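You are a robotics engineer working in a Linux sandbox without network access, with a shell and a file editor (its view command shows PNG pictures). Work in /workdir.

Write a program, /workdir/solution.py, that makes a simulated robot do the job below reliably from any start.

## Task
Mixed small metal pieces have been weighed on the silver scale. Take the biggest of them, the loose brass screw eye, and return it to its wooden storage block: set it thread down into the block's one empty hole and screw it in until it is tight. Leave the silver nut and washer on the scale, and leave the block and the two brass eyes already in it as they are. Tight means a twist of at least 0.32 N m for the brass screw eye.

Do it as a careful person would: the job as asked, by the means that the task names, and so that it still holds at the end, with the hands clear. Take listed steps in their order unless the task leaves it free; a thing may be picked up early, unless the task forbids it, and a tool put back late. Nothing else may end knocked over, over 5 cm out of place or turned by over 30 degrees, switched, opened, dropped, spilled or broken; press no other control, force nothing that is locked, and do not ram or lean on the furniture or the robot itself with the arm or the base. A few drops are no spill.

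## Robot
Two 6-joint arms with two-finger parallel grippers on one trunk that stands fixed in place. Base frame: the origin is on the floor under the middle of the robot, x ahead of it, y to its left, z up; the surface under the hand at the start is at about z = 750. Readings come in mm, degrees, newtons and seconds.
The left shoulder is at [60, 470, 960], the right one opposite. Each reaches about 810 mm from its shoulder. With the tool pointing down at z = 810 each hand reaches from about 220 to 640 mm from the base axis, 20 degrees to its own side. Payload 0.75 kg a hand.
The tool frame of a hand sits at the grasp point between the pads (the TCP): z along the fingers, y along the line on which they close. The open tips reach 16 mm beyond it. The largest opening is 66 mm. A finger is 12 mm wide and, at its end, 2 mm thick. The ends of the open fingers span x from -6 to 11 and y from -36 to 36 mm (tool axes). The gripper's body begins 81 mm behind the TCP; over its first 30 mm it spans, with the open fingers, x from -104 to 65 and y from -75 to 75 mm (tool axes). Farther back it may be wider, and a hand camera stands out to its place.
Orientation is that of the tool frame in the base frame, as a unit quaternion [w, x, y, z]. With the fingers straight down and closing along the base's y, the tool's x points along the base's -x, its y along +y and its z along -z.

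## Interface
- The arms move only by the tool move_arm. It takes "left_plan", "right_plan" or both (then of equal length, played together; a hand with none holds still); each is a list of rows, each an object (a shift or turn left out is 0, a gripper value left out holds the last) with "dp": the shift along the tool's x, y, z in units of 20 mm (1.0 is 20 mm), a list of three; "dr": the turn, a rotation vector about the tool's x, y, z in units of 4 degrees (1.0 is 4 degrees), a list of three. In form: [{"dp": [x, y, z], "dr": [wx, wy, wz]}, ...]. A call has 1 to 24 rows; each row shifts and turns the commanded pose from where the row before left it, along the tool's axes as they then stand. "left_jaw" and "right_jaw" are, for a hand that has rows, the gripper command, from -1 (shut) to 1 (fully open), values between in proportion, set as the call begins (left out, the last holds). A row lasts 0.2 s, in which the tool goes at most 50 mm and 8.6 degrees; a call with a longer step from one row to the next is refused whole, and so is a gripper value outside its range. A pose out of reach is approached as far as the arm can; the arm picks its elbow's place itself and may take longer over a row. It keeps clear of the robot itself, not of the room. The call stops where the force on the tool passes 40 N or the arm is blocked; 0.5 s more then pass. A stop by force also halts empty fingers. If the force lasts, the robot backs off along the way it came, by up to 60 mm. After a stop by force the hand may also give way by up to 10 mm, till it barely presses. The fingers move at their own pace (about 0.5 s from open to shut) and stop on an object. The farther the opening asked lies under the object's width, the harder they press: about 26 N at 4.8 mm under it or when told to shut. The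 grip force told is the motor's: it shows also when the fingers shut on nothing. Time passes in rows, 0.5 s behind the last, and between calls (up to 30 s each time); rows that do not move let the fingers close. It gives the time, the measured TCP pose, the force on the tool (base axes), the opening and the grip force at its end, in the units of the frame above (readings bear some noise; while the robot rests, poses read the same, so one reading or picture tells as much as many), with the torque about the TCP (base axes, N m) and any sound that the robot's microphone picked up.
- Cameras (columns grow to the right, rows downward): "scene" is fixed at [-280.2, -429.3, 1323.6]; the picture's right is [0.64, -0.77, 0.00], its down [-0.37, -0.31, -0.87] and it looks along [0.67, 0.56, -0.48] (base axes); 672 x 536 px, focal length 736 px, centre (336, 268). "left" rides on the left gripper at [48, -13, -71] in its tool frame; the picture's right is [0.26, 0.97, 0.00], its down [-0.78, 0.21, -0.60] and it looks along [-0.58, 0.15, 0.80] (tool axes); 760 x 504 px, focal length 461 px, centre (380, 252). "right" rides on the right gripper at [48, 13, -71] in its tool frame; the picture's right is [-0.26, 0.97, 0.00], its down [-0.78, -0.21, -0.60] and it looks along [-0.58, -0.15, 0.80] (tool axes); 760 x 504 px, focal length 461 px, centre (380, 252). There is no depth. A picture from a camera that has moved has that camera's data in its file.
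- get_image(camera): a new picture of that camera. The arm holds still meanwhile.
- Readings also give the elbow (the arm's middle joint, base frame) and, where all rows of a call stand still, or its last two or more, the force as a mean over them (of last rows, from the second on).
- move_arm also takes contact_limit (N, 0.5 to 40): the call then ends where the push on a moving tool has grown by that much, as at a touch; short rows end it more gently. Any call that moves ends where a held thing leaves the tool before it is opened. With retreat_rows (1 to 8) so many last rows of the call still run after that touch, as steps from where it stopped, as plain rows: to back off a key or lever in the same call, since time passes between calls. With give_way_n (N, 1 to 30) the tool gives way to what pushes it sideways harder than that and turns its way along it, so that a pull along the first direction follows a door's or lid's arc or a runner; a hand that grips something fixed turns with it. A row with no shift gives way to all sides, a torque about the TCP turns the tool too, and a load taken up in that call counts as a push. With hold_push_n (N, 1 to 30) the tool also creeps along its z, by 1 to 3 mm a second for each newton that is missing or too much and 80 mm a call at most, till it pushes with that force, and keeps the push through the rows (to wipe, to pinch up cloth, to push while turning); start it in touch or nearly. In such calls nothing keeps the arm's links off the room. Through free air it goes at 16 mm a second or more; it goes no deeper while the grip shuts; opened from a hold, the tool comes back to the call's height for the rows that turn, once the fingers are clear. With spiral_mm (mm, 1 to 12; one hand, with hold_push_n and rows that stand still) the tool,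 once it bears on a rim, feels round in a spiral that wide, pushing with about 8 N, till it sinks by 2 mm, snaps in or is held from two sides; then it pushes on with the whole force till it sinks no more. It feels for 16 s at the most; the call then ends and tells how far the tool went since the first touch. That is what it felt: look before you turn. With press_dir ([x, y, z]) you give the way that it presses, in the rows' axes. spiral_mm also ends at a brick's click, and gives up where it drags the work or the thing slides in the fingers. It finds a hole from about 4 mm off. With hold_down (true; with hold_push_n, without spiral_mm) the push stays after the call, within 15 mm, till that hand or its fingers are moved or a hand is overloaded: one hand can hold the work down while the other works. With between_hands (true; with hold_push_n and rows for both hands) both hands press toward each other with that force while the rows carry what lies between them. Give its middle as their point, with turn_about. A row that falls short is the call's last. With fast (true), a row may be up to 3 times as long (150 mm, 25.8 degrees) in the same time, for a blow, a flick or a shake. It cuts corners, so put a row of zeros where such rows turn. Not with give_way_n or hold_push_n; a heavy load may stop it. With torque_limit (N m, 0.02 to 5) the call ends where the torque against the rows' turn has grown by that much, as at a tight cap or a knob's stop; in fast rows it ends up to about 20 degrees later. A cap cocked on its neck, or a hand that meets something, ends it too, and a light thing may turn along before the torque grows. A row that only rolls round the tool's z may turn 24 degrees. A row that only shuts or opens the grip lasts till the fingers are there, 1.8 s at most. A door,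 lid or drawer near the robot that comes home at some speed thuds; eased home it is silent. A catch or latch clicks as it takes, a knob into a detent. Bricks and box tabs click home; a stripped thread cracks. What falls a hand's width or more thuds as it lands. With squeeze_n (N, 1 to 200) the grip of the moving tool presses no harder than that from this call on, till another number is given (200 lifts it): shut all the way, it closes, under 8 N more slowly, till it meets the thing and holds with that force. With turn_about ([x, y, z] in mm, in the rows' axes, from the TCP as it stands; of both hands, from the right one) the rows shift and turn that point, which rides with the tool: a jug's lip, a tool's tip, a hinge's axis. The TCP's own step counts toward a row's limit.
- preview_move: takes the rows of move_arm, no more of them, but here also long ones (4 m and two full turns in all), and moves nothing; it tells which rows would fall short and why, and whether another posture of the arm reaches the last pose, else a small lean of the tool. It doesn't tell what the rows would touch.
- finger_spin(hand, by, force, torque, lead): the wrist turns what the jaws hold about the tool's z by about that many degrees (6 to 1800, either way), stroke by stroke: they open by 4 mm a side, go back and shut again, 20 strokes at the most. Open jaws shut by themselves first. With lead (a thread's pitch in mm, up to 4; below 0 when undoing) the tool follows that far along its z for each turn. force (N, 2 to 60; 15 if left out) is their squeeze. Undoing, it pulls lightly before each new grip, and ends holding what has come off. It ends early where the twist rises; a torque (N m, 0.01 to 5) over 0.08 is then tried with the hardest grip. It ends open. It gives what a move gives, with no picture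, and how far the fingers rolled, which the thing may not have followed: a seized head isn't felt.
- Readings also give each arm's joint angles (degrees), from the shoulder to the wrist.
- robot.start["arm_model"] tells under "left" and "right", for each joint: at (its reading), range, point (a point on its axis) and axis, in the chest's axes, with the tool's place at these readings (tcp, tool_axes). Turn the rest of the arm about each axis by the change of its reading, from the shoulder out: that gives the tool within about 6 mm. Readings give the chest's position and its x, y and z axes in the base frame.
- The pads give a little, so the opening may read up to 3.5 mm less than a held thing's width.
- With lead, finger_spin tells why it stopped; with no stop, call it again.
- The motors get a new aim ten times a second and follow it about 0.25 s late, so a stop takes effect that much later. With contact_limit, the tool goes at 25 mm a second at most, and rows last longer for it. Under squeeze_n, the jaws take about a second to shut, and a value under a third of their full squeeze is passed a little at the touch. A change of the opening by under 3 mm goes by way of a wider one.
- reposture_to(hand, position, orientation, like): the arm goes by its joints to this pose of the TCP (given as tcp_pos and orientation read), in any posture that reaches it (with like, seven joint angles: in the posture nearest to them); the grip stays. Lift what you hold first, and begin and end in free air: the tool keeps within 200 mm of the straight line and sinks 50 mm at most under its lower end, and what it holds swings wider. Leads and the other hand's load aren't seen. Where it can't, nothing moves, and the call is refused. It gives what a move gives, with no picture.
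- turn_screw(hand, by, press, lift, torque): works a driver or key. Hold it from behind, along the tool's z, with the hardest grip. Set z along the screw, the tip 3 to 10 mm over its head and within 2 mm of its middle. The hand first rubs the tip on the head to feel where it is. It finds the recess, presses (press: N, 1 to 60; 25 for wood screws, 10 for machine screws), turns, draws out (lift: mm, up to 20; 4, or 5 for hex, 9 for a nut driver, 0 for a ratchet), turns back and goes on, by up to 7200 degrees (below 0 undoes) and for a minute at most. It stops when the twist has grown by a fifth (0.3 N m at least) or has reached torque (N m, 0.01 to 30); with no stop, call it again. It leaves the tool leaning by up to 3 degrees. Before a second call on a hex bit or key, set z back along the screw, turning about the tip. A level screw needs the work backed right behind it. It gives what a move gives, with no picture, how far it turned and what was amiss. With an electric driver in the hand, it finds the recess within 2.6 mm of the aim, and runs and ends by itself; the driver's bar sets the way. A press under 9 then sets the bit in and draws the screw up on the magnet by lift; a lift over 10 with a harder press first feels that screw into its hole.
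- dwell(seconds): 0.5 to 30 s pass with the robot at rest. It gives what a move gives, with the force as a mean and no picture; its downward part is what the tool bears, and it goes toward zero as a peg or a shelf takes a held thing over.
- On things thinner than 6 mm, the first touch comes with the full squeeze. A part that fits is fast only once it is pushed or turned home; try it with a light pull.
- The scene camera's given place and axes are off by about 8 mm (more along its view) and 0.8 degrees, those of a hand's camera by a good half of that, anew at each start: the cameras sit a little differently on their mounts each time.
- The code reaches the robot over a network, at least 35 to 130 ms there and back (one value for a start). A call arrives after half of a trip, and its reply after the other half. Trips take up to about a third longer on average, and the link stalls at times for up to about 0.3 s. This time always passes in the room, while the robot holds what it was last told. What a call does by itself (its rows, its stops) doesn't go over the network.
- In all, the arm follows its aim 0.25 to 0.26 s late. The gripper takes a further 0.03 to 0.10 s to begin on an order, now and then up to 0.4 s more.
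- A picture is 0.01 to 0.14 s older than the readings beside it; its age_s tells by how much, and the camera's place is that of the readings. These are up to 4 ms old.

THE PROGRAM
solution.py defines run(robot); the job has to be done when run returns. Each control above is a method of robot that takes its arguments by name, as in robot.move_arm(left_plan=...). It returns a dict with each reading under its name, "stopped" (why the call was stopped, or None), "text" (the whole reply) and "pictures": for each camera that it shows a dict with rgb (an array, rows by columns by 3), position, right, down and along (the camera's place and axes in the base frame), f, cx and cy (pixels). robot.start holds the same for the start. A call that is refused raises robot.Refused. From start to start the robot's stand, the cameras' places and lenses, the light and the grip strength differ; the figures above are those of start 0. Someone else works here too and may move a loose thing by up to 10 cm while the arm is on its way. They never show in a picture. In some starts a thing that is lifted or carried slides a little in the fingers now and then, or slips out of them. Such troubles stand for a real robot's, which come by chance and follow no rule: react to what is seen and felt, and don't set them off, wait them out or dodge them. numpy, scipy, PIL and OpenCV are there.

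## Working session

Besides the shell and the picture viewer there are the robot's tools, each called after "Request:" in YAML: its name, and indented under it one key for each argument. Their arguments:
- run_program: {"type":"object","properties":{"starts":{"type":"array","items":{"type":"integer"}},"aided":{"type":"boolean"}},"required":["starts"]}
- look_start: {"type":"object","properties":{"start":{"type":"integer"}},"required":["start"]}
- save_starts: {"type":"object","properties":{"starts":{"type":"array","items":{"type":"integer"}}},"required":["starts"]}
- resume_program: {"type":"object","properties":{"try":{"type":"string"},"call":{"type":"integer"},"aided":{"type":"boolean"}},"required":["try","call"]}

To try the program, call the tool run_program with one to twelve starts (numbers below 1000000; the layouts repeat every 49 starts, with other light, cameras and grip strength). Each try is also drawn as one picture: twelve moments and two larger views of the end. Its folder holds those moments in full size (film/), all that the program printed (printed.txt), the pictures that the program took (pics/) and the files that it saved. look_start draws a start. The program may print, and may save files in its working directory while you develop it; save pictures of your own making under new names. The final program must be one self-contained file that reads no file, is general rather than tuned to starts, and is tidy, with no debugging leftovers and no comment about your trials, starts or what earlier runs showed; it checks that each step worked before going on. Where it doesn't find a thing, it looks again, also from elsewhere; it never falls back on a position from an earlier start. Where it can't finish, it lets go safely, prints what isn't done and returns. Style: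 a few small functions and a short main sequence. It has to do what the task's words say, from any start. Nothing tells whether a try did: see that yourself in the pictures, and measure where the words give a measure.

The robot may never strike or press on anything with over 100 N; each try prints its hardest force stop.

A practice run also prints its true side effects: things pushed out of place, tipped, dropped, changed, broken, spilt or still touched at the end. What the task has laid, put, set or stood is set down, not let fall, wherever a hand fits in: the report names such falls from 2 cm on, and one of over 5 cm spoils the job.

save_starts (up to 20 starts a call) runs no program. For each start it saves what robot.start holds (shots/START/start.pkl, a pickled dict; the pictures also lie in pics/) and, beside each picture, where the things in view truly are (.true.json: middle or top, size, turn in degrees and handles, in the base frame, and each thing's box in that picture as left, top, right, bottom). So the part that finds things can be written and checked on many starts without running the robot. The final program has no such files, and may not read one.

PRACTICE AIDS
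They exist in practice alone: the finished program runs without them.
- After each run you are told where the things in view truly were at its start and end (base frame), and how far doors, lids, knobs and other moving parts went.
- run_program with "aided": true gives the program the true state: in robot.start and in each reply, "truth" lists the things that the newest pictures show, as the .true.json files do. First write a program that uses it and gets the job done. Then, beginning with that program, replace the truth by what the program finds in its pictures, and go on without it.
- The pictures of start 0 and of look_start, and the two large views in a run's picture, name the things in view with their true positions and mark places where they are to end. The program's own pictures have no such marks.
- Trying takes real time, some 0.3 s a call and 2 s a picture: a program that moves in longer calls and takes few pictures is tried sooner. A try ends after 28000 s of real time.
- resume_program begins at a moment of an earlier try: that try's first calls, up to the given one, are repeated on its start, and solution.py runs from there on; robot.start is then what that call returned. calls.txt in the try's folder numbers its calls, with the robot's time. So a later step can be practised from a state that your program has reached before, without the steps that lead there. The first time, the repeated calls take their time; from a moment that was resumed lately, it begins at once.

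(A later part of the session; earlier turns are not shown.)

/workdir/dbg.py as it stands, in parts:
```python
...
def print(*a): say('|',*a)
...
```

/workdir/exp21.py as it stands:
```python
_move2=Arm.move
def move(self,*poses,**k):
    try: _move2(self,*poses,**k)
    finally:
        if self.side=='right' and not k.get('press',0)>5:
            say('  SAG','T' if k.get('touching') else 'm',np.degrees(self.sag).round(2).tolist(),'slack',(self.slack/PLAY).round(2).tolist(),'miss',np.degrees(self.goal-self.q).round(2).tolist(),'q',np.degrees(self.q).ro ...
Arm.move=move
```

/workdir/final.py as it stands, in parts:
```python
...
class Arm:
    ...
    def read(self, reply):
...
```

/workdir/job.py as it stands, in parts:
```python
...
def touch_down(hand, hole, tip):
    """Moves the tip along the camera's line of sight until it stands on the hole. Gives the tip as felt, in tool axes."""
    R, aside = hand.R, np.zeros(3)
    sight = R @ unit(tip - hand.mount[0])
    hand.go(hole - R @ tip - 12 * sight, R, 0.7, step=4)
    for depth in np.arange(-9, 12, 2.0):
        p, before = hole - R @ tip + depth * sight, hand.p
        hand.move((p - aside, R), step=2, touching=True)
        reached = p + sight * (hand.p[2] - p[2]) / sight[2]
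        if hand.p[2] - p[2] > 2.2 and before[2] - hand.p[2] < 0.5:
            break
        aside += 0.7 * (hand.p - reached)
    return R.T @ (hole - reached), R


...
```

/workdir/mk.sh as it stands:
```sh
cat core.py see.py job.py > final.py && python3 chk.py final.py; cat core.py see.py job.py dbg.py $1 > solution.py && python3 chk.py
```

Request:
run_program:
  starts: [119,113,107,122,115,123]
  aided: true

```text
start 119: the program ran to its end; ended at 361 s after 230 calls; force stops 0; side effects: block eye is still touched; picture: runs/042_start119/film.png
truly, at the start (base frame, mm): test block middle [310.0, -130.0, 772.0], turned -90.0 degrees; brass screw eye middle [310.0, -130.0, 804.0], turned -90.0 degrees; brass screw eye middle [310.0, -190.0, 804.0], turned -90.0 degrees; parts scale tare button middle [244.0, 155.0, 769.0], slid to -0.0 (shut 0.0, open 2.0); brass screw eye middle [330.0, 191.0, 771.0], turned -95.0 degrees; parts scale middle [330.0, 210.0, 759.0], turned -90.0 degrees; washer middle [290.0, 265.0, 769.0], turned -90.0 degrees; nut middle [390.0, 250.0, 772.0], turned -90.0 degrees; screw eye middle [646.0, -66.0, 793.0], turned -74.0 degrees; spring clamp middle [647.0, 41.0, 796.0], turned 60.0 degrees
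truly, at the end (base frame, mm): test block middle [317.0, -125.0, 772.0], turned -78.0 degrees; brass screw eye middle [305.0, -61.0, 904.0], turned -91.0 degrees; brass screw eye middle [317.0, -125.0, 804.0], turned -78.0 degrees; brass screw eye middle [329.0, -183.0, 804.0], turned -78.0 degrees; washer middle [290.0, 265.0, 769.0], turned -90.0 degrees; nut middle [390.0, 250.0, 772.0], turned -90.0 degrees; parts scale middle [330.0, 210.0, 759.0], turned -90.0 degrees; parts scale tare button middle [244.0, 155.0, 769.0], slid to -0.0 (shut 0.0, open 2.0); foam pad middle [685.0, 8.0, 770.0]
truly, parts that move: parts scale tare button slides from 0 (shut) to 2 (open) mm: -0 at the start, -0 to -0 on the way, -0 at the end; clamp lever turns from 0 (shut) to 27 (open) degrees: -0 at the start, -0 to -0 on the way, -0 at the end; clamp lever turns from 0 (shut) to 27 (open) degrees: -0 at the start, -0 to -0 on the way, -0 at the end; clamp lever turns from 0 (shut) to 27 (open) degrees: -0 at the start, -0 to -0 on the way, -0 at the end

start 113: the program ran to its end; ended at 339 s after 219 calls; force stops 0; side effects: block eye is still touched; picture: runs/042_start113/film.png
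truly, at the start (base frame, mm): test block middle [310.0, -130.0, 772.0], turned -90.0 degrees; brass screw eye middle [310.0, -190.0, 804.0], turned -90.0 degrees; brass screw eye middle [310.0, -130.0, 804.0], turned -90.0 degrees; brass screw eye middle [330.0, 191.0, 771.0], turned -95.0 degrees; parts scale tare button middle [244.0, 155.0, 769.0], slid to -0.0 (shut 0.0, open 2.0); parts scale middle [330.0, 210.0, 759.0], turned -90.0 degrees; nut middle [390.0, 250.0, 772.0], turned -90.0 degrees; washer middle [290.0, 265.0, 769.0], turned -90.0 degrees; screw eye middle [646.0, -66.0, 793.0], turned -74.0 degrees; clamp lever middle [709.0, -82.0, 796.0], turned to -0.0 degrees (shut 0.0, open 27.0); spring clamp middle [708.0, -66.0, 796.0], turned 1.0 degrees; spring clamp middle [647.0, 41.0, 796.0], turned 60.0 degrees; clamp lever middle [662.0, 33.0, 796.0], turned to -0.0 degrees (shut 0.0, open 27.0); foam pad middle [685.0, 8.0, 770.0]; clamp tray middle [512.0, 410.0, 766.0], turned -90.0 degrees
truly, at the end (base frame, mm): test block middle [329.0, -122.0, 772.0], turned -64.0 degrees; brass screw eye middle [294.0, -64.0, 900.0], turned -88.0 degrees; brass screw eye middle [329.0, -122.0, 804.0], turned -64.0 degrees; brass screw eye middle [355.0, -177.0, 804.0], turned -64.0 degrees; washer middle [290.0, 265.0, 769.0], turned -90.0 degrees; nut middle [390.0, 250.0, 772.0], turned -90.0 degrees; parts scale middle [330.0, 210.0, 759.0], turned -90.0 degrees; parts scale tare button middle [244.0, 155.0, 769.0], slid to -0.0 (shut 0.0, open 2.0); clamp tray middle [512.0, 410.0, 766.0], turned -90.0 degrees; eye tray middle [512.0, 565.0, 766.0], turned -90.0 degrees; foam pad middle [685.0, 8.0, 770.0]
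truly, parts that move: parts scale tare button slides from 0 (shut) to 2 (open) mm: -0 at the start, -0 to -0 on the way, -0 at the end; clamp lever turns from 0 (shut) to 27 (open) degrees: -0 at the start, -0 to -0 on the way, -0 at the end; clamp lever turns from 0 (shut) to 27 (open) degrees: -0 at the start, -0 to -0 on the way, -0 at the end; clamp lever turns from 0 (shut) to 27 (open) degrees: -0 at the start, -0 to -0 on the way, -0 at the end

start 107: the program ran to its end; ended at 235 s after 145 calls; force stops 0; side effects: block eye is still touched; picture: runs/042_start107/film.png
truly, at the start (base frame, mm): test block middle [310.0, -130.0, 772.0], turned -90.0 degrees; brass screw eye middle [310.0, -190.0, 804.0], turned -90.0 degrees; brass screw eye middle [330.0, 191.0, 771.0], turned -95.0 degrees; parts scale tare button middle [244.0, 155.0, 769.0], slid to -0.0 (shut 0.0, open 2.0); brass screw eye middle [310.0, -130.0, 804.0], turned -90.0 degrees; parts scale middle [330.0, 210.0, 759.0], turned -90.0 degrees; nut middle [390.0, 250.0, 772.0], turned -90.0 degrees; washer middle [290.0, 265.0, 769.0], turned -90.0 degrees; spring clamp middle [647.0, 41.0, 796.0], turned 60.0 degrees; clamp lever middle [662.0, 33.0, 796.0], turned to -0.0 degrees (shut 0.0, open 27.0); capture button middle [525.0, -570.0, 784.0], slid to -0.0 (shut 0.0, open 2.0); clamp tray middle [512.0, 410.0, 766.0], turned -90.0 degrees
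truly, at the end (base frame, mm): test block middle [315.0, -129.0, 772.0], turned -85.0 degrees; brass screw eye middle [304.0, -65.0, 853.0], turned 10.0 degrees; brass screw eye middle [315.0, -129.0, 804.0], turned -85.0 degrees; brass screw eye middle [320.0, -189.0, 804.0], turned -85.0 degrees; washer middle [290.0, 265.0, 769.0], turned -90.0 degrees; nut middle [390.0, 250.0, 772.0], turned -90.0 degrees; parts scale middle [330.0, 210.0, 759.0], turned -90.0 degrees; parts scale tare button middle [244.0, 155.0, 769.0], slid to -0.0 (shut 0.0, open 2.0); clamp tray middle [512.0, 410.0, 766.0], turned -90.0 degrees; eye tray middle [512.0, 565.0, 766.0], turned -90.0 degrees; foam pad middle [685.0, 8.0, 770.0]
truly, parts that move: parts scale tare button slides from 0 (shut) to 2 (open) mm: -0 at the start, -0 to -0 on the way, -0 at the end; clamp lever turns from 0 (shut) to 27 (open) degrees: -0 at the start, -0 to -0 on the way, -0 at the end; capture button slides from 0 (shut) to 2 (open) mm: -0 at the start, -0 to -0 on the way, -0 at the end; clamp lever turns from 0 (shut) to 27 (open) degrees: -0 at the start, -0 to -0 on the way, -0 at the end; clamp lever turns from 0 (shut) to 27 (open) degrees: -0 at the start, -0 to -0 on the way, -0 at the end

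start 122: the program ran to its end; ended at 355 s after 235 calls; force stops 0; side effects: block eye is still touched; picture: runs/042_start122/film.png
truly, at the start (base frame, mm): test block middle [310.0, -130.0, 772.0], turned -90.0 degrees; brass screw eye middle [330.0, 191.0, 771.0], turned -95.0 degrees; parts scale tare button middle [244.0, 155.0, 769.0], slid to -0.0 (shut 0.0, open 2.0); parts scale middle [330.0, 210.0, 759.0], turned -90.0 degrees; brass screw eye middle [310.0, -190.0, 804.0], turned -90.0 degrees; brass screw eye middle [310.0, -130.0, 804.0], turned -90.0 degrees; nut middle [390.0, 250.0, 772.0], turned -90.0 degrees; washer middle [290.0, 265.0, 769.0], turned -90.0 degrees; spring clamp middle [647.0, 40.0, 796.0], turned 60.0 degrees; clamp lever middle [662.0, 33.0, 796.0], turned to -0.0 degrees (shut 0.0, open 27.0); screw eye middle [646.0, -67.0, 793.0], turned -75.0 degrees; foam pad middle [685.0, 8.0, 770.0]; clamp tray middle [512.0, 410.0, 766.0], turned -90.0 degrees; screw eye middle [725.0, 43.0, 793.0], turned -109.0 degrees; spring clamp middle [708.0, -66.0, 796.0], turned 1.0 degrees
truly, at the end (base frame, mm): test block middle [309.0, -130.0, 772.0], turned -88.0 degrees; brass screw eye middle [304.0, -72.0, 907.0], turned -88.0 degrees; brass screw eye middle [309.0, -130.0, 804.0], turned -88.0 degrees; brass screw eye middle [311.0, -190.0, 804.0], turned -88.0 degrees; washer middle [290.0, 265.0, 769.0], turned -90.0 degrees; nut middle [390.0, 250.0, 772.0], turned -90.0 degrees; parts scale middle [330.0, 210.0, 759.0], turned -90.0 degrees; parts scale tare button middle [244.0, 155.0, 769.0], slid to -0.0 (shut 0.0, open 2.0); screw eye middle [646.0, -67.0, 793.0], turned -75.0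 degrees; foam pad middle [685.0, 8.0, 770.0]; spring clamp middle [708.0, -66.0, 796.0], turned 1.0 degrees; clamp lever middle [709.0, -82.0, 796.0], turned to -0.0 degrees (shut 0.0, open 27.0)
truly, parts that move: parts scale tare button slides from 0 (shut) to 2 (open) mm: -0 at the start, -0 to -0 on the way, -0 at the end; clamp lever turns from 0 (shut) to 27 (open) degrees: -0 at the start, -0 to -0 on the way, -0 at the end; clamp lever turns from 0 (shut) to 27 (open) degrees: -0 at the start, -0 to -0 on the way, -0 at the end; clamp lever turns from 0 (shut) to 27 (open) degrees: -0 at the start, -0 to -0 on the way, -0 at the end

start 115: the program ran to its end; ended at 370 s after 253 calls; force stops 0; side effects: block eye is still touched; picture: runs/042_start115/film.png
truly, at the start (base frame, mm): test block middle [310.0, -180.0, 772.0], turned -90.0 degrees; brass screw eye middle [330.0, 141.0, 771.0], turned -95.0 degrees; parts scale middle [330.0, 160.0, 759.0], turned -90.0 degrees; parts scale tare button middle [244.0, 105.0, 769.0], slid to -0.0 (shut 0.0, open 2.0); nut middle [390.0, 200.0, 772.0], turned -90.0 degrees; washer middle [290.0, 215.0, 769.0], turned -90.0 degrees; brass screw eye middle [310.0, -240.0, 804.0], turned -90.0 degrees; brass screw eye middle [310.0, -180.0, 804.0], turned -90.0 degrees; spring clamp middle [647.0, -10.0, 796.0], turned 60.0 degrees; clamp lever middle [662.0, -17.0, 796.0], turned to -0.0 degrees (shut 0.0, open 27.0); clamp tray middle [512.0, 360.0, 766.0], turned -90.0 degrees; screw eye middle [646.0, -117.0, 793.0], turned -75.0 degrees; foam pad middle [685.0, -42.0, 770.0]; screw eye middle [725.0, -7.0, 793.0], turned -109.0 degrees
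truly, at the end (base frame, mm): test block middle [321.0, -182.0, 772.0], turned -84.0 degrees; brass screw eye middle [314.0, -124.0, 909.0], turned -89.0 degrees; brass screw eye middle [321.0, -182.0, 804.0], turned -84.0 degrees; brass screw eye middle [328.0, -242.0, 804.0], turned -84.0 degrees; washer middle [290.0, 215.0, 769.0], turned -90.0 degrees; nut middle [390.0, 200.0, 772.0], turned -90.0 degrees; parts scale middle [330.0, 160.0, 759.0], turned -90.0 degrees; parts scale tare button middle [244.0, 105.0, 769.0], slid to -0.0 (shut 0.0, open 2.0); clamp tray middle [512.0, 360.0, 766.0], turned -90.0 degrees; screw eye middle [646.0, -117.0, 793.0], turned -75.0 degrees; eye tray middle [512.0, 515.0, 766.0], turned -90.0 degrees; foam pad middle [685.0, -42.0, 770.0]; spring clamp middle [708.0, -116.0, 796.0], turned 1.0 degrees; clamp lever middle [709.0, -132.0, 796.0], turned to -0.0 degrees (shut 0.0, open 27.0)
truly, parts that move: parts scale tare button slides from 0 (shut) to 2 (open) mm: -0 at the start, -0 to -0 on the way, -0 at the end; clamp lever turns from 0 (shut) to 27 (open) degrees: -0 at the start, -0 to -0 on the way, -0 at the end; clamp lever turns from 0 (shut) to 27 (open) degrees: -0 at the start, -0 to -0 on the way, -0 at the end; capture button slides from 0 (shut) to 2 (open) mm: -0 at the start, -0 to -0 on the way, -0 at the end; clamp lever turns from 0 (shut) to 27 (open) degrees: -0 at the start, -0 to -0 on the way, -0 at the end

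start 123: the program ran to its end; ended at 164 s after 103 calls; force stops 0; side effects: test block was pushed out of place; block eye is still touched; picture: runs/042_start123/film.png
truly, at the start (base frame, mm): test block middle [310.0, -230.0, 772.0], turned -90.0 degrees; parts scale tare button middle [244.0, 55.0, 769.0], slid to -0.0 (shut 0.0, open 2.0); brass screw eye middle [330.0, 91.0, 771.0], turned -95.0 degrees; brass screw eye middle [310.0, -290.0, 804.0], turned -90.0 degrees; parts scale middle [330.0, 110.0, 759.0], turned -90.0 degrees; brass screw eye middle [310.0, -230.0, 804.0], turned -90.0 degrees; washer middle [290.0, 165.0, 769.0], turned -90.0 degrees; nut middle [390.0, 150.0, 772.0], turned -90.0 degrees; spring clamp middle [647.0, -59.0, 796.0], turned 60.0 degrees; clamp lever middle [662.0, -67.0, 796.0], turned to -0.0 degrees (shut 0.0, open 27.0); screw eye middle [646.0, -166.0, 793.0], turned -74.0 degrees; clamp tray middle [512.0, 310.0, 766.0], turned -90.0 degrees
truly, at the end (base frame, mm): test block middle [371.0, -149.0, 772.0], turned 93.0 degrees; brass screw eye middle [385.0, -192.0, 931.0], turned -145.0 degrees; brass screw eye middle [371.0, -149.0, 804.0], turned 93.0 degrees; brass screw eye middle [368.0, -89.0, 804.0], turned 93.0 degrees; washer middle [290.0, 165.0, 769.0], turned -90.0 degrees; nut middle [390.0, 150.0, 772.0], turned -90.0 degrees; clamp tray middle [512.0, 310.0, 766.0], turned -90.0 degrees; parts scale middle [330.0, 110.0, 759.0], turned -90.0 degrees; parts scale tare button middle [244.0, 55.0, 769.0], slid to -0.0 (shut 0.0, open 2.0); foam pad middle [685.0, -92.0, 770.0]
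truly, parts that move: parts scale tare button slides from 0 (shut) to 2 (open) mm: -0 at the start, -0 to -0 on the way, -0 at the end; clamp lever turns from 0 (shut) to 27 (open) degrees: -0 at the start, -0 to -0 on the way, -0 at the end; clamp lever turns from 0 (shut) to 27 (open) degrees: -0 at the start, -0 to -0 on the way, -0 at the end; clamp lever turns from 0 (shut) to 27 (open) degrees: -0 at the start, -0 to -0 on the way, -0 at the end
```

```bash
cd /workdir && for d in runs/042_*; do echo $d; grep "^|" $d/dbg.txt | cut -c1-220; done
```

```text
runs/042_start107
| off0 in-hand 15 z838 t0 yaw-91.0 d0.6 TOOK -> tz-0.13 yaw-85.0 bt0 w4.9 up: yaw-85.0 [314.0, -127.0, 772.0] w4.9
| off4 in-hand 20 z838 t4 yaw-85.0 d7.4 MISS -> tz-0.24 yaw-85.0 bt0 w4.9 up: yaw-85.0 [315.0, -129.0, 772.0] w4.9
| the block is not where it was seen
| the block is not where it was seen
| the block is not where it was seen
| the block is not where it was seen
runs/042_start113
| off0 in-hand 11 z846 t1 yaw-90.0 d8.1 MISS -> tz-0.01 yaw-90.0 bt0 w2.5 up: yaw-90.0 [310.0, -130.0, 772.0] w2.5
| off4 in-hand 17 z851 t2 yaw-90.0 d9.9 MISS -> tz-0.15 yaw-90.0 bt0 w2.7 up: yaw-90.0 [310.0, -130.0, 772.0] w2.7
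| off0 in-hand 17 z838 t0 yaw-90.0 d1.3 TOOK -> tz0.02 yaw-87.0 bt0 w2.5 up: yaw-87.0 [311.0, -130.0, 772.0] w2.5
| off4 in-hand 16 z837 t3 yaw-87.0 d8.4 MISS -> tz-0.21 yaw-87.0 bt0 w2.7 up: yaw-87.0 [311.0, -130.0, 772.0] w2.7
| off0 in-hand 18 z838 t0 yaw-87.0 d0.1 TOOK -> tz-0.17 yaw-84.0 bt0 w2.7 up: yaw-84.0 [311.0, -128.0, 772.0] w2.7
| off0 in-hand 16 z838 t0 yaw-83.0 d0.8 TOOK -> tz-0.04 yaw-64.0 bt0 w2.7 up: yaw-64.0 [329.0, -122.0, 772.0] w2.3
runs/042_start115
| off0 in-hand 10 z838 t0 yaw-89.0 d1.4 TOOK -> tz-0.13 yaw-87.0 bt0 w5.2 up: yaw-87.0 [314.0, -181.0, 772.0] w5.2
| off4 in-hand 10 z837 t2 yaw-87.0 d9.3 MISS -> tz-0.11 yaw-87.0 bt0 w5.2 up: yaw-87.0 [314.0, -181.0, 772.0] w5.2
| off0 in-hand 10 z838 t0 yaw-87.0 d1.4 TOOK -> tz-0.22 yaw-86.0 bt0 w5.2 up: yaw-86.0 [316.0, -183.0, 772.0] w5.2
| off4 in-hand 10 z837 t3 yaw-86.0 d6.6 MISS -> tz-0.13 yaw-86.0 bt0 w5.2 up: yaw-86.0 [316.0, -183.0, 772.0] w5.2
| off0 in-hand 10 z838 t5 yaw-86.0 d1.7 TOOK -> tz-0.18 yaw-85.0 bt0 w5.2 up: yaw-85.0 [318.0, -184.0, 772.0] w5.2
| off0 in-hand 10 z838 t0 yaw-85.0 d1.2 TOOK -> tz-0.15 yaw-84.0 bt0 w5.2 up: yaw-84.0 [321.0, -182.0, 772.0] w5.2
runs/042_start119
| off0 in-hand 7 z838 t0 yaw-90.0 d1.1 TOOK -> tz-0.09 yaw-90.0 bt0 w5.2 up: yaw-90.0 [309.0, -129.0, 772.0] w5.2
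| off4 in-hand 11 z837 t2 yaw-90.0 d6.0 MISS -> tz-0.16 yaw-90.0 bt0 w5.3 up: yaw-90.0 [309.0, -129.0, 772.0] w5.3
| off0 in-hand 13 z838 t0 yaw-90.0 d1.8 TOOK -> tz-0.14 yaw-90.0 bt0 w5.1 up: yaw-90.0 [310.0, -126.0, 772.0] w5.1
| off4 in-hand 13 z837 t1 yaw-90.0 d9.5 MISS -> tz-0.08 yaw-90.0 bt0 w5.1 up: yaw-90.0 [310.0, -126.0, 772.0] w2.3
| off0 in-hand 21 z838 t0 yaw-90.0 d2.4 TOOK -> tz-0.19 yaw-87.0 bt0 w2.4 up: yaw-87.0 [313.0, -124.0, 772.0] w2.4
| off0 in-hand 20 z838 t0 yaw-88.0 d1.8 TOOK -> tz-0.18 yaw-78.0 bt0 w2.4 up: yaw-78.0 [317.0, -125.0, 772.0] w2.4
runs/042_start122
| off0 in-hand 10 z838 t0 yaw-91.0 d0.4 TOOK -> tz-0.1 yaw-90.0 bt0 w5.1 up: yaw-90.0 [309.0, -130.0, 772.0] w5.1
| off4 in-hand 8 z838 t0 yaw-90.0 d0.1 TOOK -> tz-0.11 yaw-89.0 bt0 w5.1 up: yaw-89.0 [310.0, -128.0, 772.0] w5.1
| off0 in-hand 8 z838 t0 yaw-90.0 d0.4 TOOK -> tz0.0 yaw-89.0 bt0 w5.1 up: yaw-89.0 [309.0, -129.0, 772.0] w5.1
| off4 in-hand 7 z837 t1 yaw-89.0 d4.3 MISS -> tz-0.12 yaw-89.0 bt0 w5.2 up: yaw-89.0 [309.0, -129.0, 772.0] w5.2
| off0 in-hand 5 z838 t0 yaw-89.0 d0.7 TOOK -> tz-0.03 yaw-88.0 bt0 w5.2 up: yaw-88.0 [309.0, -130.0, 772.0] w5.2
| off0 in-hand 4 z838 t0 yaw-88.0 d0.6 TOOK -> tz-0.06 yaw-88.0 bt0 w5.2 up: yaw-88.0 [309.0, -130.0, 772.0] w5.2
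runs/042_start123
| off0 in-hand 12 z838 t0 yaw-90.0 d1.0 TOOK -> tz-0.16 yaw-8.0 bt3 w4.9 up: yaw-173.0 [289.0, -178.0, 821.0] w5.0
| Trouble('the block is not found')
```

```bash
cd /workdir && grep -n "" runs/042_start107/dbg.txt | sed -n '/off4/,$p' | cut -c1-200 | head -50; echo; grep -n "" runs/042_start113/dbg.txt | sed -n '/shut r/,/off4/p' | cut -c1-200
```

```text
80:| off4 in-hand 20 z838 t4 yaw-85.0 d7.4 MISS -> tz-0.24 yaw-85.0 bt0 w4.9 up: yaw-85.0 [315.0, -129.0, 772.0] w4.9
81:v21 r [292. -83. 950.] w 4.9 m 0.17 B[315,-129,772]y-85.0t0 E[285,-92,925]y-88.0t36
82:    search_block ([[306.6 -60.5 792.7] z[  0   0 100] x[ 10 -99   0]], 0.98)
83:    fit_block ([[306.6 -60.4 792.9] z[  0   0 100] x[ 11 -99   0]], (162, 300, 24))
84:v22 r [297. -54. 895.] w 4.9 m 0.17 B[315,-129,772]y-85.0t0 E[302,-72,870]y9.0t40
85:    search_held_eye ([[296.  -54.7 893.3] z[ 15 -64 -76] x[ 21 -73  65]], 0.45)
86:    fit_block ([[306.7 -53.7 792.3] z[  0   0 100] x[ 11 -99   0]], (42, 0, 0))
87:v23 r [300. -66. 878.] w 4.9 m 0.17 B[315,-129,772]y-85.0t0 E[303,-57,857]y10.0t4
88:    search_held_eye ([[298.9 -64.5 876.7] z[   1   -1 -100] x[ 27 -96   1]], 0.52)
89:    fit_block ([[303.5 -52.8 792.5] z[  0   0 100] x[ 12 -99   0]], (1, 0, 0))
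90:| the block is not where it was seen
91:v24 r [292. -74. 945.] w 4.9 m 0.17 B[315,-129,772]y-85.0t0 E[283,-82,920]y-89.0t42
92:    search_block ([[306.9 -60.5 792.3] z[  0   0 100] x[ 10 -99   0]], 0.98)
93:    fit_block ([[306.7 -60.7 792.8] z[  0   0 100] x[ 11 -99   0]], (166, 320, 24))
94:v25 r [297. -54. 897.] w 4.9 m 0.17 B[315,-129,772]y-85.0t0 E[302,-74,872]y9.0t44
95:    search_held_eye ([[295.8 -55.2 890.1] z[ 16 -63 -76] x[ 20 -73  65]], 0.43)
96:    fit_block ([[307.3 -60.3 792.4] z[  0   0 100] x[ 11 -99   0]], (48, 0, 0))
97:v26 r [302. -76. 879.] w 4.9 m 0.17 B[315,-129,772]y-85.0t0 E[305,-68,856]y10.0t2
98:    search_held_eye ([[301.  -70.4 875.3] z[   1   -2 -100] x[ 26 -97   2]], 0.55)
99:    fit_block ([[304.5 -61.2 791.5] z[  0   0 100] x[ 11 -99   0]], (7, 0, 0))
100:| the block is not where it was seen
101:v27 r [293. -82. 947.] w 4.9 m 0.17 B[315,-129,772]y-85.0t0 E[284,-90,922]y-89.0t44
102:    search_block ([[307.  -60.5 792.4] z[  0   0 100] x[ 10 -99   0]], 0.99)
103:    fit_block ([[306.9 -60.7 793. ] z[  0   0 100] x[ 11 -99   0]], (160, 300, 24))
104:v28 r [297. -54. 896.] w 4.9 m 0.17 B[315,-129,772]y-85.0t0 E[302,-74,871]y9.0t44
105:    search_held_eye ([[296.1 -54.3 892.8] z[ 16 -65 -75] x[ 21 -71  67]], 0.43)
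106:    fit_block ([[306.9 -57.9 792.2] z[  0   0 100] x[ 11 -99   0]], (42, 0, 0))
107:v29 r [302. -72. 874.] w 4.9 m 0.17 B[315,-129,772]y-85.0t0 E[305,-65,851]y10.0t2
108:    search_held_eye ([[300.4 -69.4 870.6] z[   2    0 -100] x[ 25 -97   0]], 0.53)
109:    fit_block ([[302.9 -56.5 792.5] z[  0   0 100] x[ 12 -99   0]], (5, 0, 0))
110:| the block is not where it was seen
111:v30 r [292. -79. 946.] w 4.9 m 0.17 B[315,-129,772]y-85.0t0 E[281,-88,922]y-89.0t46
112:    search_block ([[306.6 -60.6 792.2] z[  0   0 100] x[ 10 -99   0]], 0.98)
113:    fit_block ([[306.5 -60.6 792.7] z[  0   0 100] x[ 11 -99   0]], (165, 304, 24))
114:v31 r [297. -55. 896.] w 4.9 m 0.17 B[315,-129,772]y-85.0t0 E[303,-76,872]y9.0t46
115:    search_held_eye ([[296.1 -56.1 893.5] z[ 17 -64 -75] x[ 20 -72  66]], 0.44)
116:    fit_block ([[306.9 -56.8 793. ] z[  0   0 100] x[ 11 -99   0]], (42, 0, 0))
117:v32 r [301. -70. 876.] w 4.9 m 0.17 B[315,-129,772]y-85.0t0 E[304,-65,853]y10.0t6
118:    search_held_eye ([[299.4 -63.6 870.9] z[   1    0 -100] x[ 24 -97   0]], 0.59)
119:    fit_block ([[302.7 -54.3 793.9] z[  0   0 100] x[ 11 -99   0]], (6, 0, 0))
120:| the block is not where it was seen

27:      shut r 5.2 [355.4  59.6 866.2] [ -8.2 -13.6   3.4]
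28:v10 r [297. -97. 951.] w 5.2 m 0.29 B[310,-130,772]y-90.0t0 E[290,-90,923]y-91.0t10
29:    search_block ([[315.4 -77.3 793.7] z[  0   0 100] x[  -3 -100    0]], 0.98)
30:    fit_block ([[314.9 -77.6 794. ] z[ -1   0 100] x[  -4 -100    0]], (132, 315, 24))
31:v11 r [304. -70. 900.] w 5.2 m 0.29 B[310,-130,772]y-90.0t0 E[302,-65,872]y16.0t10
32:    search_held_eye ([[304.5 -69.6 898.3] z[  4 -17 -99] x[ 26 -95  17]], 0.51)
33:    fit_block ([[312.8 -78.2 794.3] z[  0   0 100] x[  -4 -100    0]], (44, 0, 18))
34:v12 r [304. -85. 879.] w 5.2 m 0.29 B[310,-130,772]y-90.0t0 E[301,-77,852]y16.0t1
35:    search_held_eye ([[304.  -82.2 873.2] z[  -1   -2 -100] x[ 26 -96   2]], 0.51)
36:    fit_block ([[311.6 -77.1 793.3] z[  0   0 100] x[  -4 -100    0]], (41, 0, 21))
37:      r T [311.9 -82.1 876.1] err [1.  0.8 1.4] [ 0.3 -0.1  0.1] F [-5. -8.  2.] tz 0.02 w 5.2 q6 -56
38:      r T [311.2 -82.3 874.2] err [1.  0.  0.4] [0.2 0.  0.2] F [3. 2. 6.] tz 0.07 w 5.2 q6 -56
39:      r T [311.  -81.  872.4] err [0.8 0.4 0.7] [-0.1 -0.1  0.2] F [ -8. -13.   1.] tz 0.03 w 5.2 q6 -56
40:      r T [311.1 -80.4 870.6] err [1.9 1.3 2.4] [ 0.5 -0.4  0.1] F [ 0. -1.  5.] tz 0.04 w 5.2 q6 -56
41:      r T [307.8 -77.4 869.6] err [ 0.7 -0.3 -0.1] [ 0.1 -0.2  0.1] F [ -7. -16.   0.] tz 0.05 w 5.2 q6 50
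42:      r T [307.8 -77.4 872.2] err [ 0.8 -0.6  0.1] [-0.4  0.  -0.1] F [ -0.  -1. -10.] tz 0.06 w 5.2 q6 50
43:v13 r [309. -78. 872.] w 5.2 m 0.29 B[310,-130,772]y-90.0t0 E[306,-70,845]y-73.0t1
44:    fit_block ([[314.5 -78.2 792.9] z[  0   0 100] x[  -4 -100    0]], (37, 165, 0))
45:      r T [310.8 -72.4 878.2] err [-0.2  0.3 -0.4] [0.  0.1 0.4] F [ -9. -14.  -1.] tz 0.07 w 5.2 q6 49
46:v14 r [311. -72. 878.] w 5.2 m 0.29 B[310,-130,772]y-90.0t0 E[307,-64,848]y-73.0t3
47:    fit_block ([[314.1 -78.1 793.1] z[  0   0 100] x[  -4 -100    0]], (34, 158, 20))
48:      r T [315.  -78.6 881.6] err [1.3 0.8 0.8] [ 0.1  0.1 -0.2] F [-8. -9.  2.] tz -0.01 w 2.5 q6 -115
49:| off0 in-hand 11 z846 t1 yaw-90.0 d8.1 MISS -> tz-0.01 yaw-90.0 bt0 w2.5 up: yaw-90.0 [310.0, -130.0, 772.0] w2.5
50:v15 r [297. -97. 949.] w 2.5 m 0.29 B[310,-130,772]y-90.0t0 E[285,-89,916]y-91.0t15
51:    search_block ([[313.8 -77.8 793.3] z[  0   0 100] x[  -3 -100    0]], 0.98)
52:    fit_block ([[313.3 -78.2 793.7] z[  0   0 100] x[  -4 -100    0]], (131, 317, 24))
53:v16 r [304. -70. 898.] w 2.5 m 0.29 B[310,-130,772]y-90.0t0 E[303,-71,864]y17.0t16
54:    search_held_eye ([[305.8 -71.7 884.9] z[  5 -27 -96] x[ 26 -93  28]], 0.43)
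55:    fit_block ([[313.2 -78.  794.3] z[  0   0 100] x[  -4 -100    0]], (46, 0, 0))
56:v17 r [304. -90. 890.] w 2.8 m 0.29 B[310,-130,772]y-90.0t0 E[303,-83,857]y16.0t2
57:    search_held_eye ([[304.7 -88.2 879.3] z[   1   -1 -100] x[ 26 -97   2]], 0.42)
58:    fit_block ([[311.5 -75.5 792.7] z[  0   0 100] x[  -1 -100    0]], (41, 0, 14))
59:v18 r [302. -86. 886.] w 2.6 m 0.29 B[310,-130,772]y-90.0t0 E[300,-79,853]y17.0t1
60:    search_held_eye ([[302.  -84.8 875.3] z[   0    0 -100] x[ 26 -97   0]], 0.45)
61:    fit_block ([[310.5 -75.8 793.2] z[  0   0 100] x[  -3 -100    0]], (41, 0, 23))
62:      r T [310.6 -76.4 881.5] err [0.8 1.3 2.8] [ 0.6 -0.3 -0.1] F [-2. -5.  4.] tz 0.12 w 2.6 q6 -61
63:      r T [304.  -71.4 881. ] err [-0.6 -0.6 -0.5] [ 0.2 -0.1  0.1] F [ -6. -14.  -1.] tz 0.08 w 2.6 q6 57
64:      r T [304.  -71.4 883.4] err [-1.6 -0.6 -1.7] [-0.2  0.3  0.4] F [  1.  -1. -10.] tz 0.1 w 2.7 q6 56
65:v19 r [302. -72. 882.] w 2.7 m 0.29 B[310,-130,772]y-90.0t0 E[297,-64,849]y-72.0t1
66:    fit_block ([[316.2 -79.1 792. ] z[ -1  -1 100] x[  -5 -100   -1]], (44, 154, 17))
67:      r T [307.  -66.4 889.4] err [-1.1 -0.1 -0.6] [-0.1  0.  -0.1] F [ -8. -16.  -1.] tz 0.07 w 2.7 q6 56
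68:v20 r [306. -66. 889.] w 2.7 m 0.29 B[310,-130,772]y-90.0t0 E[301,-58,855]y-72.0t1
69:    fit_block ([[316.8 -78.3 790.9] z[  0   0 100] x[  -5 -100    0]], (31, 30, 20))
70:      r T [316.1 -74.4 892.9] err [0.2 0.5 0.4] [ 0.2 -0.1  0.1] F [-12. -16.  -1.] tz -0.15 w 2.7 q6 -118
71:| off4 in-hand 17 z851 t2 yaw-90.0 d9.9 MISS -> tz-0.15 yaw-90.0 bt0 w2.7 up: yaw-90.0 [310.0, -130.0, 772.0] w2.7
```

```bash
cd /workdir && cat > t8.py <<'EOF'
import re,glob,sys,numpy as np
for pat in sys.argv[1:]:
  for f in sorted(glob.glob(f'runs/{pat}_*/dbg.txt')):
    L=open(f).read().split('\n'); seq=[]; on=False
    for i,l in enumerate(L):
        if 'search_held_eye' in l: seq=[]; on=True; continue
        m=re.match(r'\s+r T \[(.*?)\] err \[(.*?)\] .* F \[(.*?)\] .* q6 (-?\d+)',l)
        if m and on:
            p=np.array(m[1].split(),float); e=np.array(m[2].split(),float); F=np.array(m[3].split(),float); q=int(m[4])
            if seq and q-seq[0][3]>40:
                on=False
                res=next((x for x in L[i:i+40] if x.startswith('|') or 'start_thread (' in x),'')
                print(f[5:17],' '.join(f'{s[1][2]:.1f}/{s[2][2]:.0f}' for s in seq),'| turn',e,'|',re.sub(r'yaw\S+|->.*','',res)[:60].strip())
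            else: seq.append((p,e,F,q))
EOF
python3 t8.py 042 038 039
```

```text
042_start107 -1.2/2 -0.8/1 -2.9/3 -0.5/2 -1.2/3 0.5/2 2.2/13 | turn [-1.2  5.8  4.8] | | off0 in-hand 15 z838 t0  d0.6 TOOK
042_start107 0.6/1 -1.8/1 -0.8/1 -1.1/3 -0.5/9 1.1/1 2.8/10 | turn [-1.3  1.1 -2.2] | | off4 in-hand 20 z838 t4  d7.4 MISS
042_start113 1.4/2 0.4/6 0.7/1 2.4/5 | turn [ 0.7 -0.3 -0.1] | | off0 in-hand 11 z846 t1  d8.1 MISS
042_start113 2.8/4 | turn [-0.6 -0.6 -0.5] | | off4 in-hand 17 z851 t2  d9.9 MISS
042_start113 -0.2/-1 1.6/4 0.7/5 0.1/2 -0.6/2 -0.6/2 0.1/1 0.7/5 2.5/8 | turn [ 1.5 -1.4  2.4] | | off0 in-hand 17 z838 t0  d1.3 TOOK
042_start113 0.8/2 2.0/6 2.5/3 0.9/4 0.2/-1 1.7/6 0.7/6 1.2/1 2.9/6 | turn [0.9 0.7 2.4] | | off4 in-hand 16 z837 t3  d8.4 MISS
042_start113 -0.0/0 2.0/6 1.9/2 0.7/3 0.1/2 -0.4/2 0.3/4 1.7/5 3.7/13 | turn [ 1.8 -1.1  2.3] | | off0 in-hand 18 z838 t0  d0.1 TOOK
042_start113 0.5/1 -0.4/3 -0.5/0 -1.0/6 -0.2/2 -0.2/2 1.4/5 3.0/7 | turn [ 3.4 -1.6  2.7] | | off0 in-hand 16 z838 t0  d0.8 TOOK
042_start115 -2.2/2 1.1/1 1.6/0 0.4/5 -0.0/2 0.3/2 0.2/2 0.6/12 2.4/13 | turn [-3.   1.1  0.2] | | off0 in-hand 10 z838 t0  d1.4 TOOK
042_start115 0.7/3 -0.4/4 0.8/2 0.2/7 -0.1/1 -0.0/2 0.8/2 -0.6/5 0.6/4 2.5/4 | turn [-0.5  0.2  1.7] | | off4 in-hand 10 z837 t2  d9.3 MISS
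042_start115 -1.3/4 -1.4/-1 0.1/5 -0.4/5 0.2/6 0.1/2 0.2/3 2.0/6 3.9/12 | turn [-3.3  3.4  0.6] | | off0 in-hand 10 z838 t0  d1.4 TOOK
042_start115 -1.6/-2 1.1/3 1.1/2 -1.4/1 -0.4/2 -0.8/1 -0.2/5 1.4/6 1.4/8 3.0/6 | turn [-0.1  1.   1.8] | | off4 in-hand 10 z837 t3  d6.6 MISS
042_start115 -0.2/4 -1.0/1 -0.1/5 -2.1/5 -1.8/2 -0.2/2 0.9/6 2.7/8 | turn [-1.7  1.2 -0. ] | | off0 in-hand 10 z838 t5  d1.7 TOOK
042_start115 1.0/5 -0.2/3 0.6/-0 -0.7/6 0.1/2 1.8/12 3.6/16 | turn [-1.2  2.6  0.8] | | off0 in-hand 10 z838 t0  d1.2 TOOK
042_start119 0.2/0 1.9/3 1.9/5 -0.1/2 1.0/2 2.9/5 | turn [-1.   0.3  0.8] | | off0 in-hand 7 z838 t0  d1.1 TOOK
042_start119 -0.1/1 -0.3/2 -0.1/1 0.2/3 1.2/7 3.3/6 | turn [-0.2 -0.1  0.6] | | off4 in-hand 11 z837 t2  d6.0 MISS
042_start119 1.4/2 0.5/4 1.4/4 3.1/7 | turn [-0.3  0.2 -0.5] | | off0 in-hand 13 z838 t0  d1.8 TOOK
042_start119 0.3/-0 -1.0/3 0.2/2 0.5/1 0.2/1 0.3/3 1.3/2 1.4/5 2.8/7 | turn [-0.7 -0.1  0.3] | | off4 in-hand 13 z837 t1  d9.5 MISS
042_start119 0.4/1 -1.6/4 0.4/0 -1.3/4 -0.3/3 -1.3/5 -0.9/1 0.7/5 2.3/9 | turn [-0.8 -1.5 -2.4] | | off0 in-hand 21 z838 t0  d2.4 TOOK
042_start119 -0.4/0 0.7/4 0.4/5 -0.1/2 -0.7/1 -1.2/2 0.3/5 2.0/7 3.7/11 | turn [-0.1 -2.3 -2.6] | | off0 in-hand 20 z838 t0  d1.8 TOOK
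042_start122 -1.5/3 -1.0/0 -2.1/4 -0.7/2 -1.2/2 -1.1/1 -1.2/7 0.5/12 2.4/14 | turn [0.9 0.1 3.1] | | off0 in-hand 10 z838 t0  d0.4 TOOK
042_start122 -0.3/4 -0.4/-0 1.1/5 -1.5/6 -0.2/2 1.7/3 3.4/7 | turn [ 1.  -1.1  3.1] | | off4 in-hand 8 z838 t0  d0.1 TOOK
042_start122 0.1/3 0.1/6 -0.9/1 -0.4/0 0.0/9 1.9/12 3.6/14 | turn [2.4 0.7 3.5] | | off0 in-hand 8 z838 t0  d0.4 TOOK
042_start122 0.5/5 -1.2/3 -2.8/0 -3.2/2 -2.1/0 -0.1/7 1.7/-0 3.2/6 | turn [-0.7  1.   3.5] | | off4 in-hand 7 z837 t1  d4.3 MISS
042_start122 0.2/0 -0.1/3 0.1/0 -0.6/5 0.2/2 2.2/7 | turn [ 1.2 -1.2  3. ] | | off0 in-hand 5 z838 t0  d0.7 TOOK
042_start122 0.3/4 -0.1/1 0.7/5 0.8/5 0.8/4 1.4/8 3.2/12 | turn [0.3 0.5 3. ] | | off0 in-hand 4 z838 t0  d0.6 TOOK
042_start123 1.3/4 -0.1/1 -0.1/1 1.0/4 0.6/5 1.6/8 3.4/10 | turn [-1.3 -1.3 -0.5] | | off0 in-hand 12 z838 t0  d1.0 TOOK
038_start100 -1.0/2 -0.1/3 0.1/5 -0.9/2 -0.1/4 1.6/8 3.2/9 | turn [ 4.2  6.4 10.1] | | A in-hand 22 z838 t0 4,6,8 d0.4 bt0 TOOK
038_start100 -0.1/2 -0.3/4 -0.1/5 0.2/4 0.5/11 2.3/7 2.5/-0 3.6/-3 | turn [-0.1  2.2  6.2] | | B in-hand 25 z838 t0 0,2,0 -1,0,1 0,1,3 1,2,5 2,4,6 4,5,7
038_start106 0.1/2 -0.3/6 -1.0/4 -0.4/2 -0.9/4 -0.1/2 0.0/8 1.6/12 2.7/14 4.1/13 | turn [ 7.2  4.4 10.2] | | A in-hand 18 z838 t0 7,4,8 d0.5 bt0 TOOK
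038_start106 -0.5/2 -0.8/2 0.0/2 0.8/4 1.2/4 1.4/4 2.3/6 2.2/8 3.8/8 3.0/-7 4.0/-3 | turn [3.2 3.3 6.2] | | B in-hand 23 z838 t0 2,-0,0 2,2,1 1,3,3 1,3,4 2,4,6 3,4,8
038_start107 0.7/1 -0.2/6 1.4/1 0.8/6 0.7/2 0.6/2 1.2/4 2.7/6 | turn [-2.9  4.6  4.8] | | A in-hand 18 z838 t0 -3,5,2 d0.1 bt0 TOOK
038_start107 1.4/1 0.1/0 0.7/1 0.6/3 1.6/0 -0.8/1 1.2/3 2.5/3 2.6/-2 3.4/-2 4.8/-1 | turn [-0.4  2.6  6.2] | | B in-hand 17 z838 t0 0,2,0 0,1,1 -0,1,2 -1,1,2 -1,1,2 -1,1
038_start109 0.4/2 -0.1/3 -0.5/2 0.8/5 -0.8/2 1.3/4 2.8/7 | turn [1.8 3.  5.4] | | A in-hand 18 z838 t0 2,3,3 d0.4 bt0 TOOK
038_start109 0.0/2 0.5/5 0.1/4 -1.3/2 0.1/6 2.0/6 3.9/14 2.5/-5 2.7/-3 2.9/-3 | turn [-1.   4.   3.8] | | B in-hand 20 z838 t0 1,2,0 -0,1,0 -1,2,0 -1,1,1 -0,2,2 -0,
038_start109 1.2/2 -0.4/2 0.6/1 0.9/6 0.4/6 0.5/3 2.1/4 3.8/8 2.5/-4 2.6/-3 3.4/-2 | turn [1.  3.1 4.2] | | B in-hand 18 z838 t0 1,1,0 0,2,0 0,1,1 0,1,1 1,1,2 1,2,2 2
038_start109 1.5/2 0.6/7 1.1/2 1.4/-0 1.3/7 0.2/1 1.4/3 3.2/5 | turn [2.3 2.9 5.9] | | A in-hand 20 z838 t0 2,3,3 d0.7 bt0 TOOK
038_start109 1.0/2 -1.2/5 -0.0/-1 -1.5/6 0.5/2 0.0/7 1.8/6 3.6/12 | turn [1.2 3.8 5.5] | | A in-hand 20 z838 t0 1,4,3 d0.5 bt0 TOOK
038_start109 0.7/2 0.5/4 -0.6/2 -0.9/2 -1.1/3 0.7/4 2.4/12 2.5/-1 2.7/-1 3.4/-2 | turn [0.7 2.5 4.4] | | B in-hand 19 z838 t0 0,2,0 0,2,0 0,1,1 0,0,1 1,1,2 1,1,3 2
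038_start109 1.6/4 -0.0/6 0.3/1 0.2/4 0.8/2 0.5/2 1.0/4 2.7/8 2.6/-4 3.1/-3 | turn [0.5 1.6 3.9] | | B in-hand 24 z838 t0 1,1,0 -0,1,1 0,1,1 1,1,2 2,1,3 3,1,3
038_start109 1.6/4 0.9/2 1.2/4 1.4/2 1.5/4 0.9/2 1.6/3 3.0/4 | turn [5. 2. 8.] | | A in-hand 25 z838 t6 5,2,5 d3.2 bt1 TOOK
038_start29/ -1.9/4 -0.1/2 -1.0/6 1.4/-0 -0.2/2 1.2/3 2.5/10 3.9/13 | turn [ 2.3 -1.7  1.2] | | A in-hand 17 z838 t1 2,-2,-1 d1.5 bt2 TOOK
038_start29/ 0.2/4 0.9/1 -0.2/6 1.7/0 0.9/6 0.0/2 1.4/7 3.1/12 2.6/4 2.3/-2 1.9/-1 | turn [3.2 0.5 1.4] | | B in-hand 18 z838 t0 2,1,0 2,1,-0 1,0,-1 1,-0,-1 -0,-0,-1
038_start29/ -0.5/4 -1.1/2 -0.0/4 -0.5/4 -1.2/2 0.3/9 1.7/11 3.4/10 2.5/-3 2.0/-1 1.1/-2 | turn [ 1.6 -1.9  0.7] | | B in-hand 23 z838 t0 2,0,0 1,0,-0 0,-1,-1 0,-2,-2 2,-1,-2
038_start29/ -0.2/1 0.6/1 1.0/8 -0.3/2 -0.4/2 0.5/1 1.2/6 2.2/8 3.2/8 4.4/15 6.1/11 | turn [ 2.9 -2.1  1.8] | | A in-hand 23 z838 t0 3,-2,-1 d1.1 bt1 TOOK
038_start29/ 1.1/6 -1.0/6 0.5/1 -0.4/6 -1.5/2 0.6/4 1.9/7 3.4/12 | turn [0.9 1.2 1.9] | | A in-hand 21 z838 t0 1,1,-1 d1.5 bt1 TOOK
038_start29/ 0.1/3 -0.0/1 0.1/2 -0.6/4 1.0/2 2.4/6 1.5/-6 1.1/-5 | turn [ 0.5 -2.7  0.3] | | B in-hand 22 z840 t4 -0,1,-1 0,-1,-1 0,-2,-2 0,-2,-2 2,1,-
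039_start112 0.5/5 -0.8/4 -0.3/2 0.7/1 1.9/10 3.7/14 | turn [-0.9  2.5  2.4] | start_thread (67.30, 0)
039_start113 0.9/4 0.3/0 -0.2/2 -0.4/2 -0.0/1 -0.1/3 1.3/3 2.9/11 | turn [ 2.1 -1.   2.2] | start_thread (67.30, 0)
039_start114 0.7/5 -0.4/4 -0.3/4 -0.4/4 1.2/7 3.0/10 | turn [-0.1  2.2  4.2] | start_thread (67.30, 0)
039_start115 -0.5/4 0.8/2 0.9/5 -0.3/6 0.3/2 1.9/13 3.6/16 | turn [-2.2  2.7  0.6] | start_thread (67.30, 0)
039_start116 0.6/-0 1.8/1 1.5/5 -0.9/5 0.2/0 0.1/5 -0.2/1 1.4/4 3.2/7 | turn [0.1 1.  2.9] | start_thread (67.30, 0)
039_start117 -0.9/3 0.1/2 0.3/6 1.2/7 2.8/16 | turn [0.5 1.6 2.4] | start_thread (67.30, 0)
039_start118 -0.6/5 1.0/3 -1.3/1 0.3/0 0.6/10 2.5/9 | turn [-1.6  2.7  2.3] | start_thread (67.30, 0)
039_start119 0.4/1 2.0/3 1.2/5 0.2/2 0.5/1 2.2/6 | turn [ 0.1 -0.6  0.3] | start_thread (67.24, 0)
039_start120 -2.3/2 -1.0/2 0.1/1 -1.3/1 -0.1/7 1.8/7 3.8/9 | turn [0.1 2.9 2.9] | start_thread (67.30, 0)
039_start121 0.0/3 0.6/1 1.0/5 1.0/6 0.9/10 2.6/11 | turn [-0.1  2.   2.3] | start_thread (67.30, 0)
039_start122 -0.2/2 -1.3/3 0.4/1 -0.9/2 0.3/2 -1.8/4 0.0/1 -0.2/2 1.8/2 3.6/8 | turn [1.8 0.3 3.4] | start_thread (67.30, 0)
039_start123 0.8/4 1.0/5 0.6/6 1.4/0 0.4/2 -0.3/2 1.6/6 2.9/11 | turn [-0.1 -0.1  0.8] | start_thread (67.30, 0)
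```

```bash
cd /workdir && sed -i 's/hand.p\[2\] - p\[2\] > 2.2 and/hand.p[2] - p[2] > 3 and/' job.py && grep -n "p\[2\] > 3 and" job.py && sh mk.sh exp21.py
```

```text
236:        if hand.p[2] - p[2] > 3 and before[2] - hand.p[2] < 0.5:
unused set()
```

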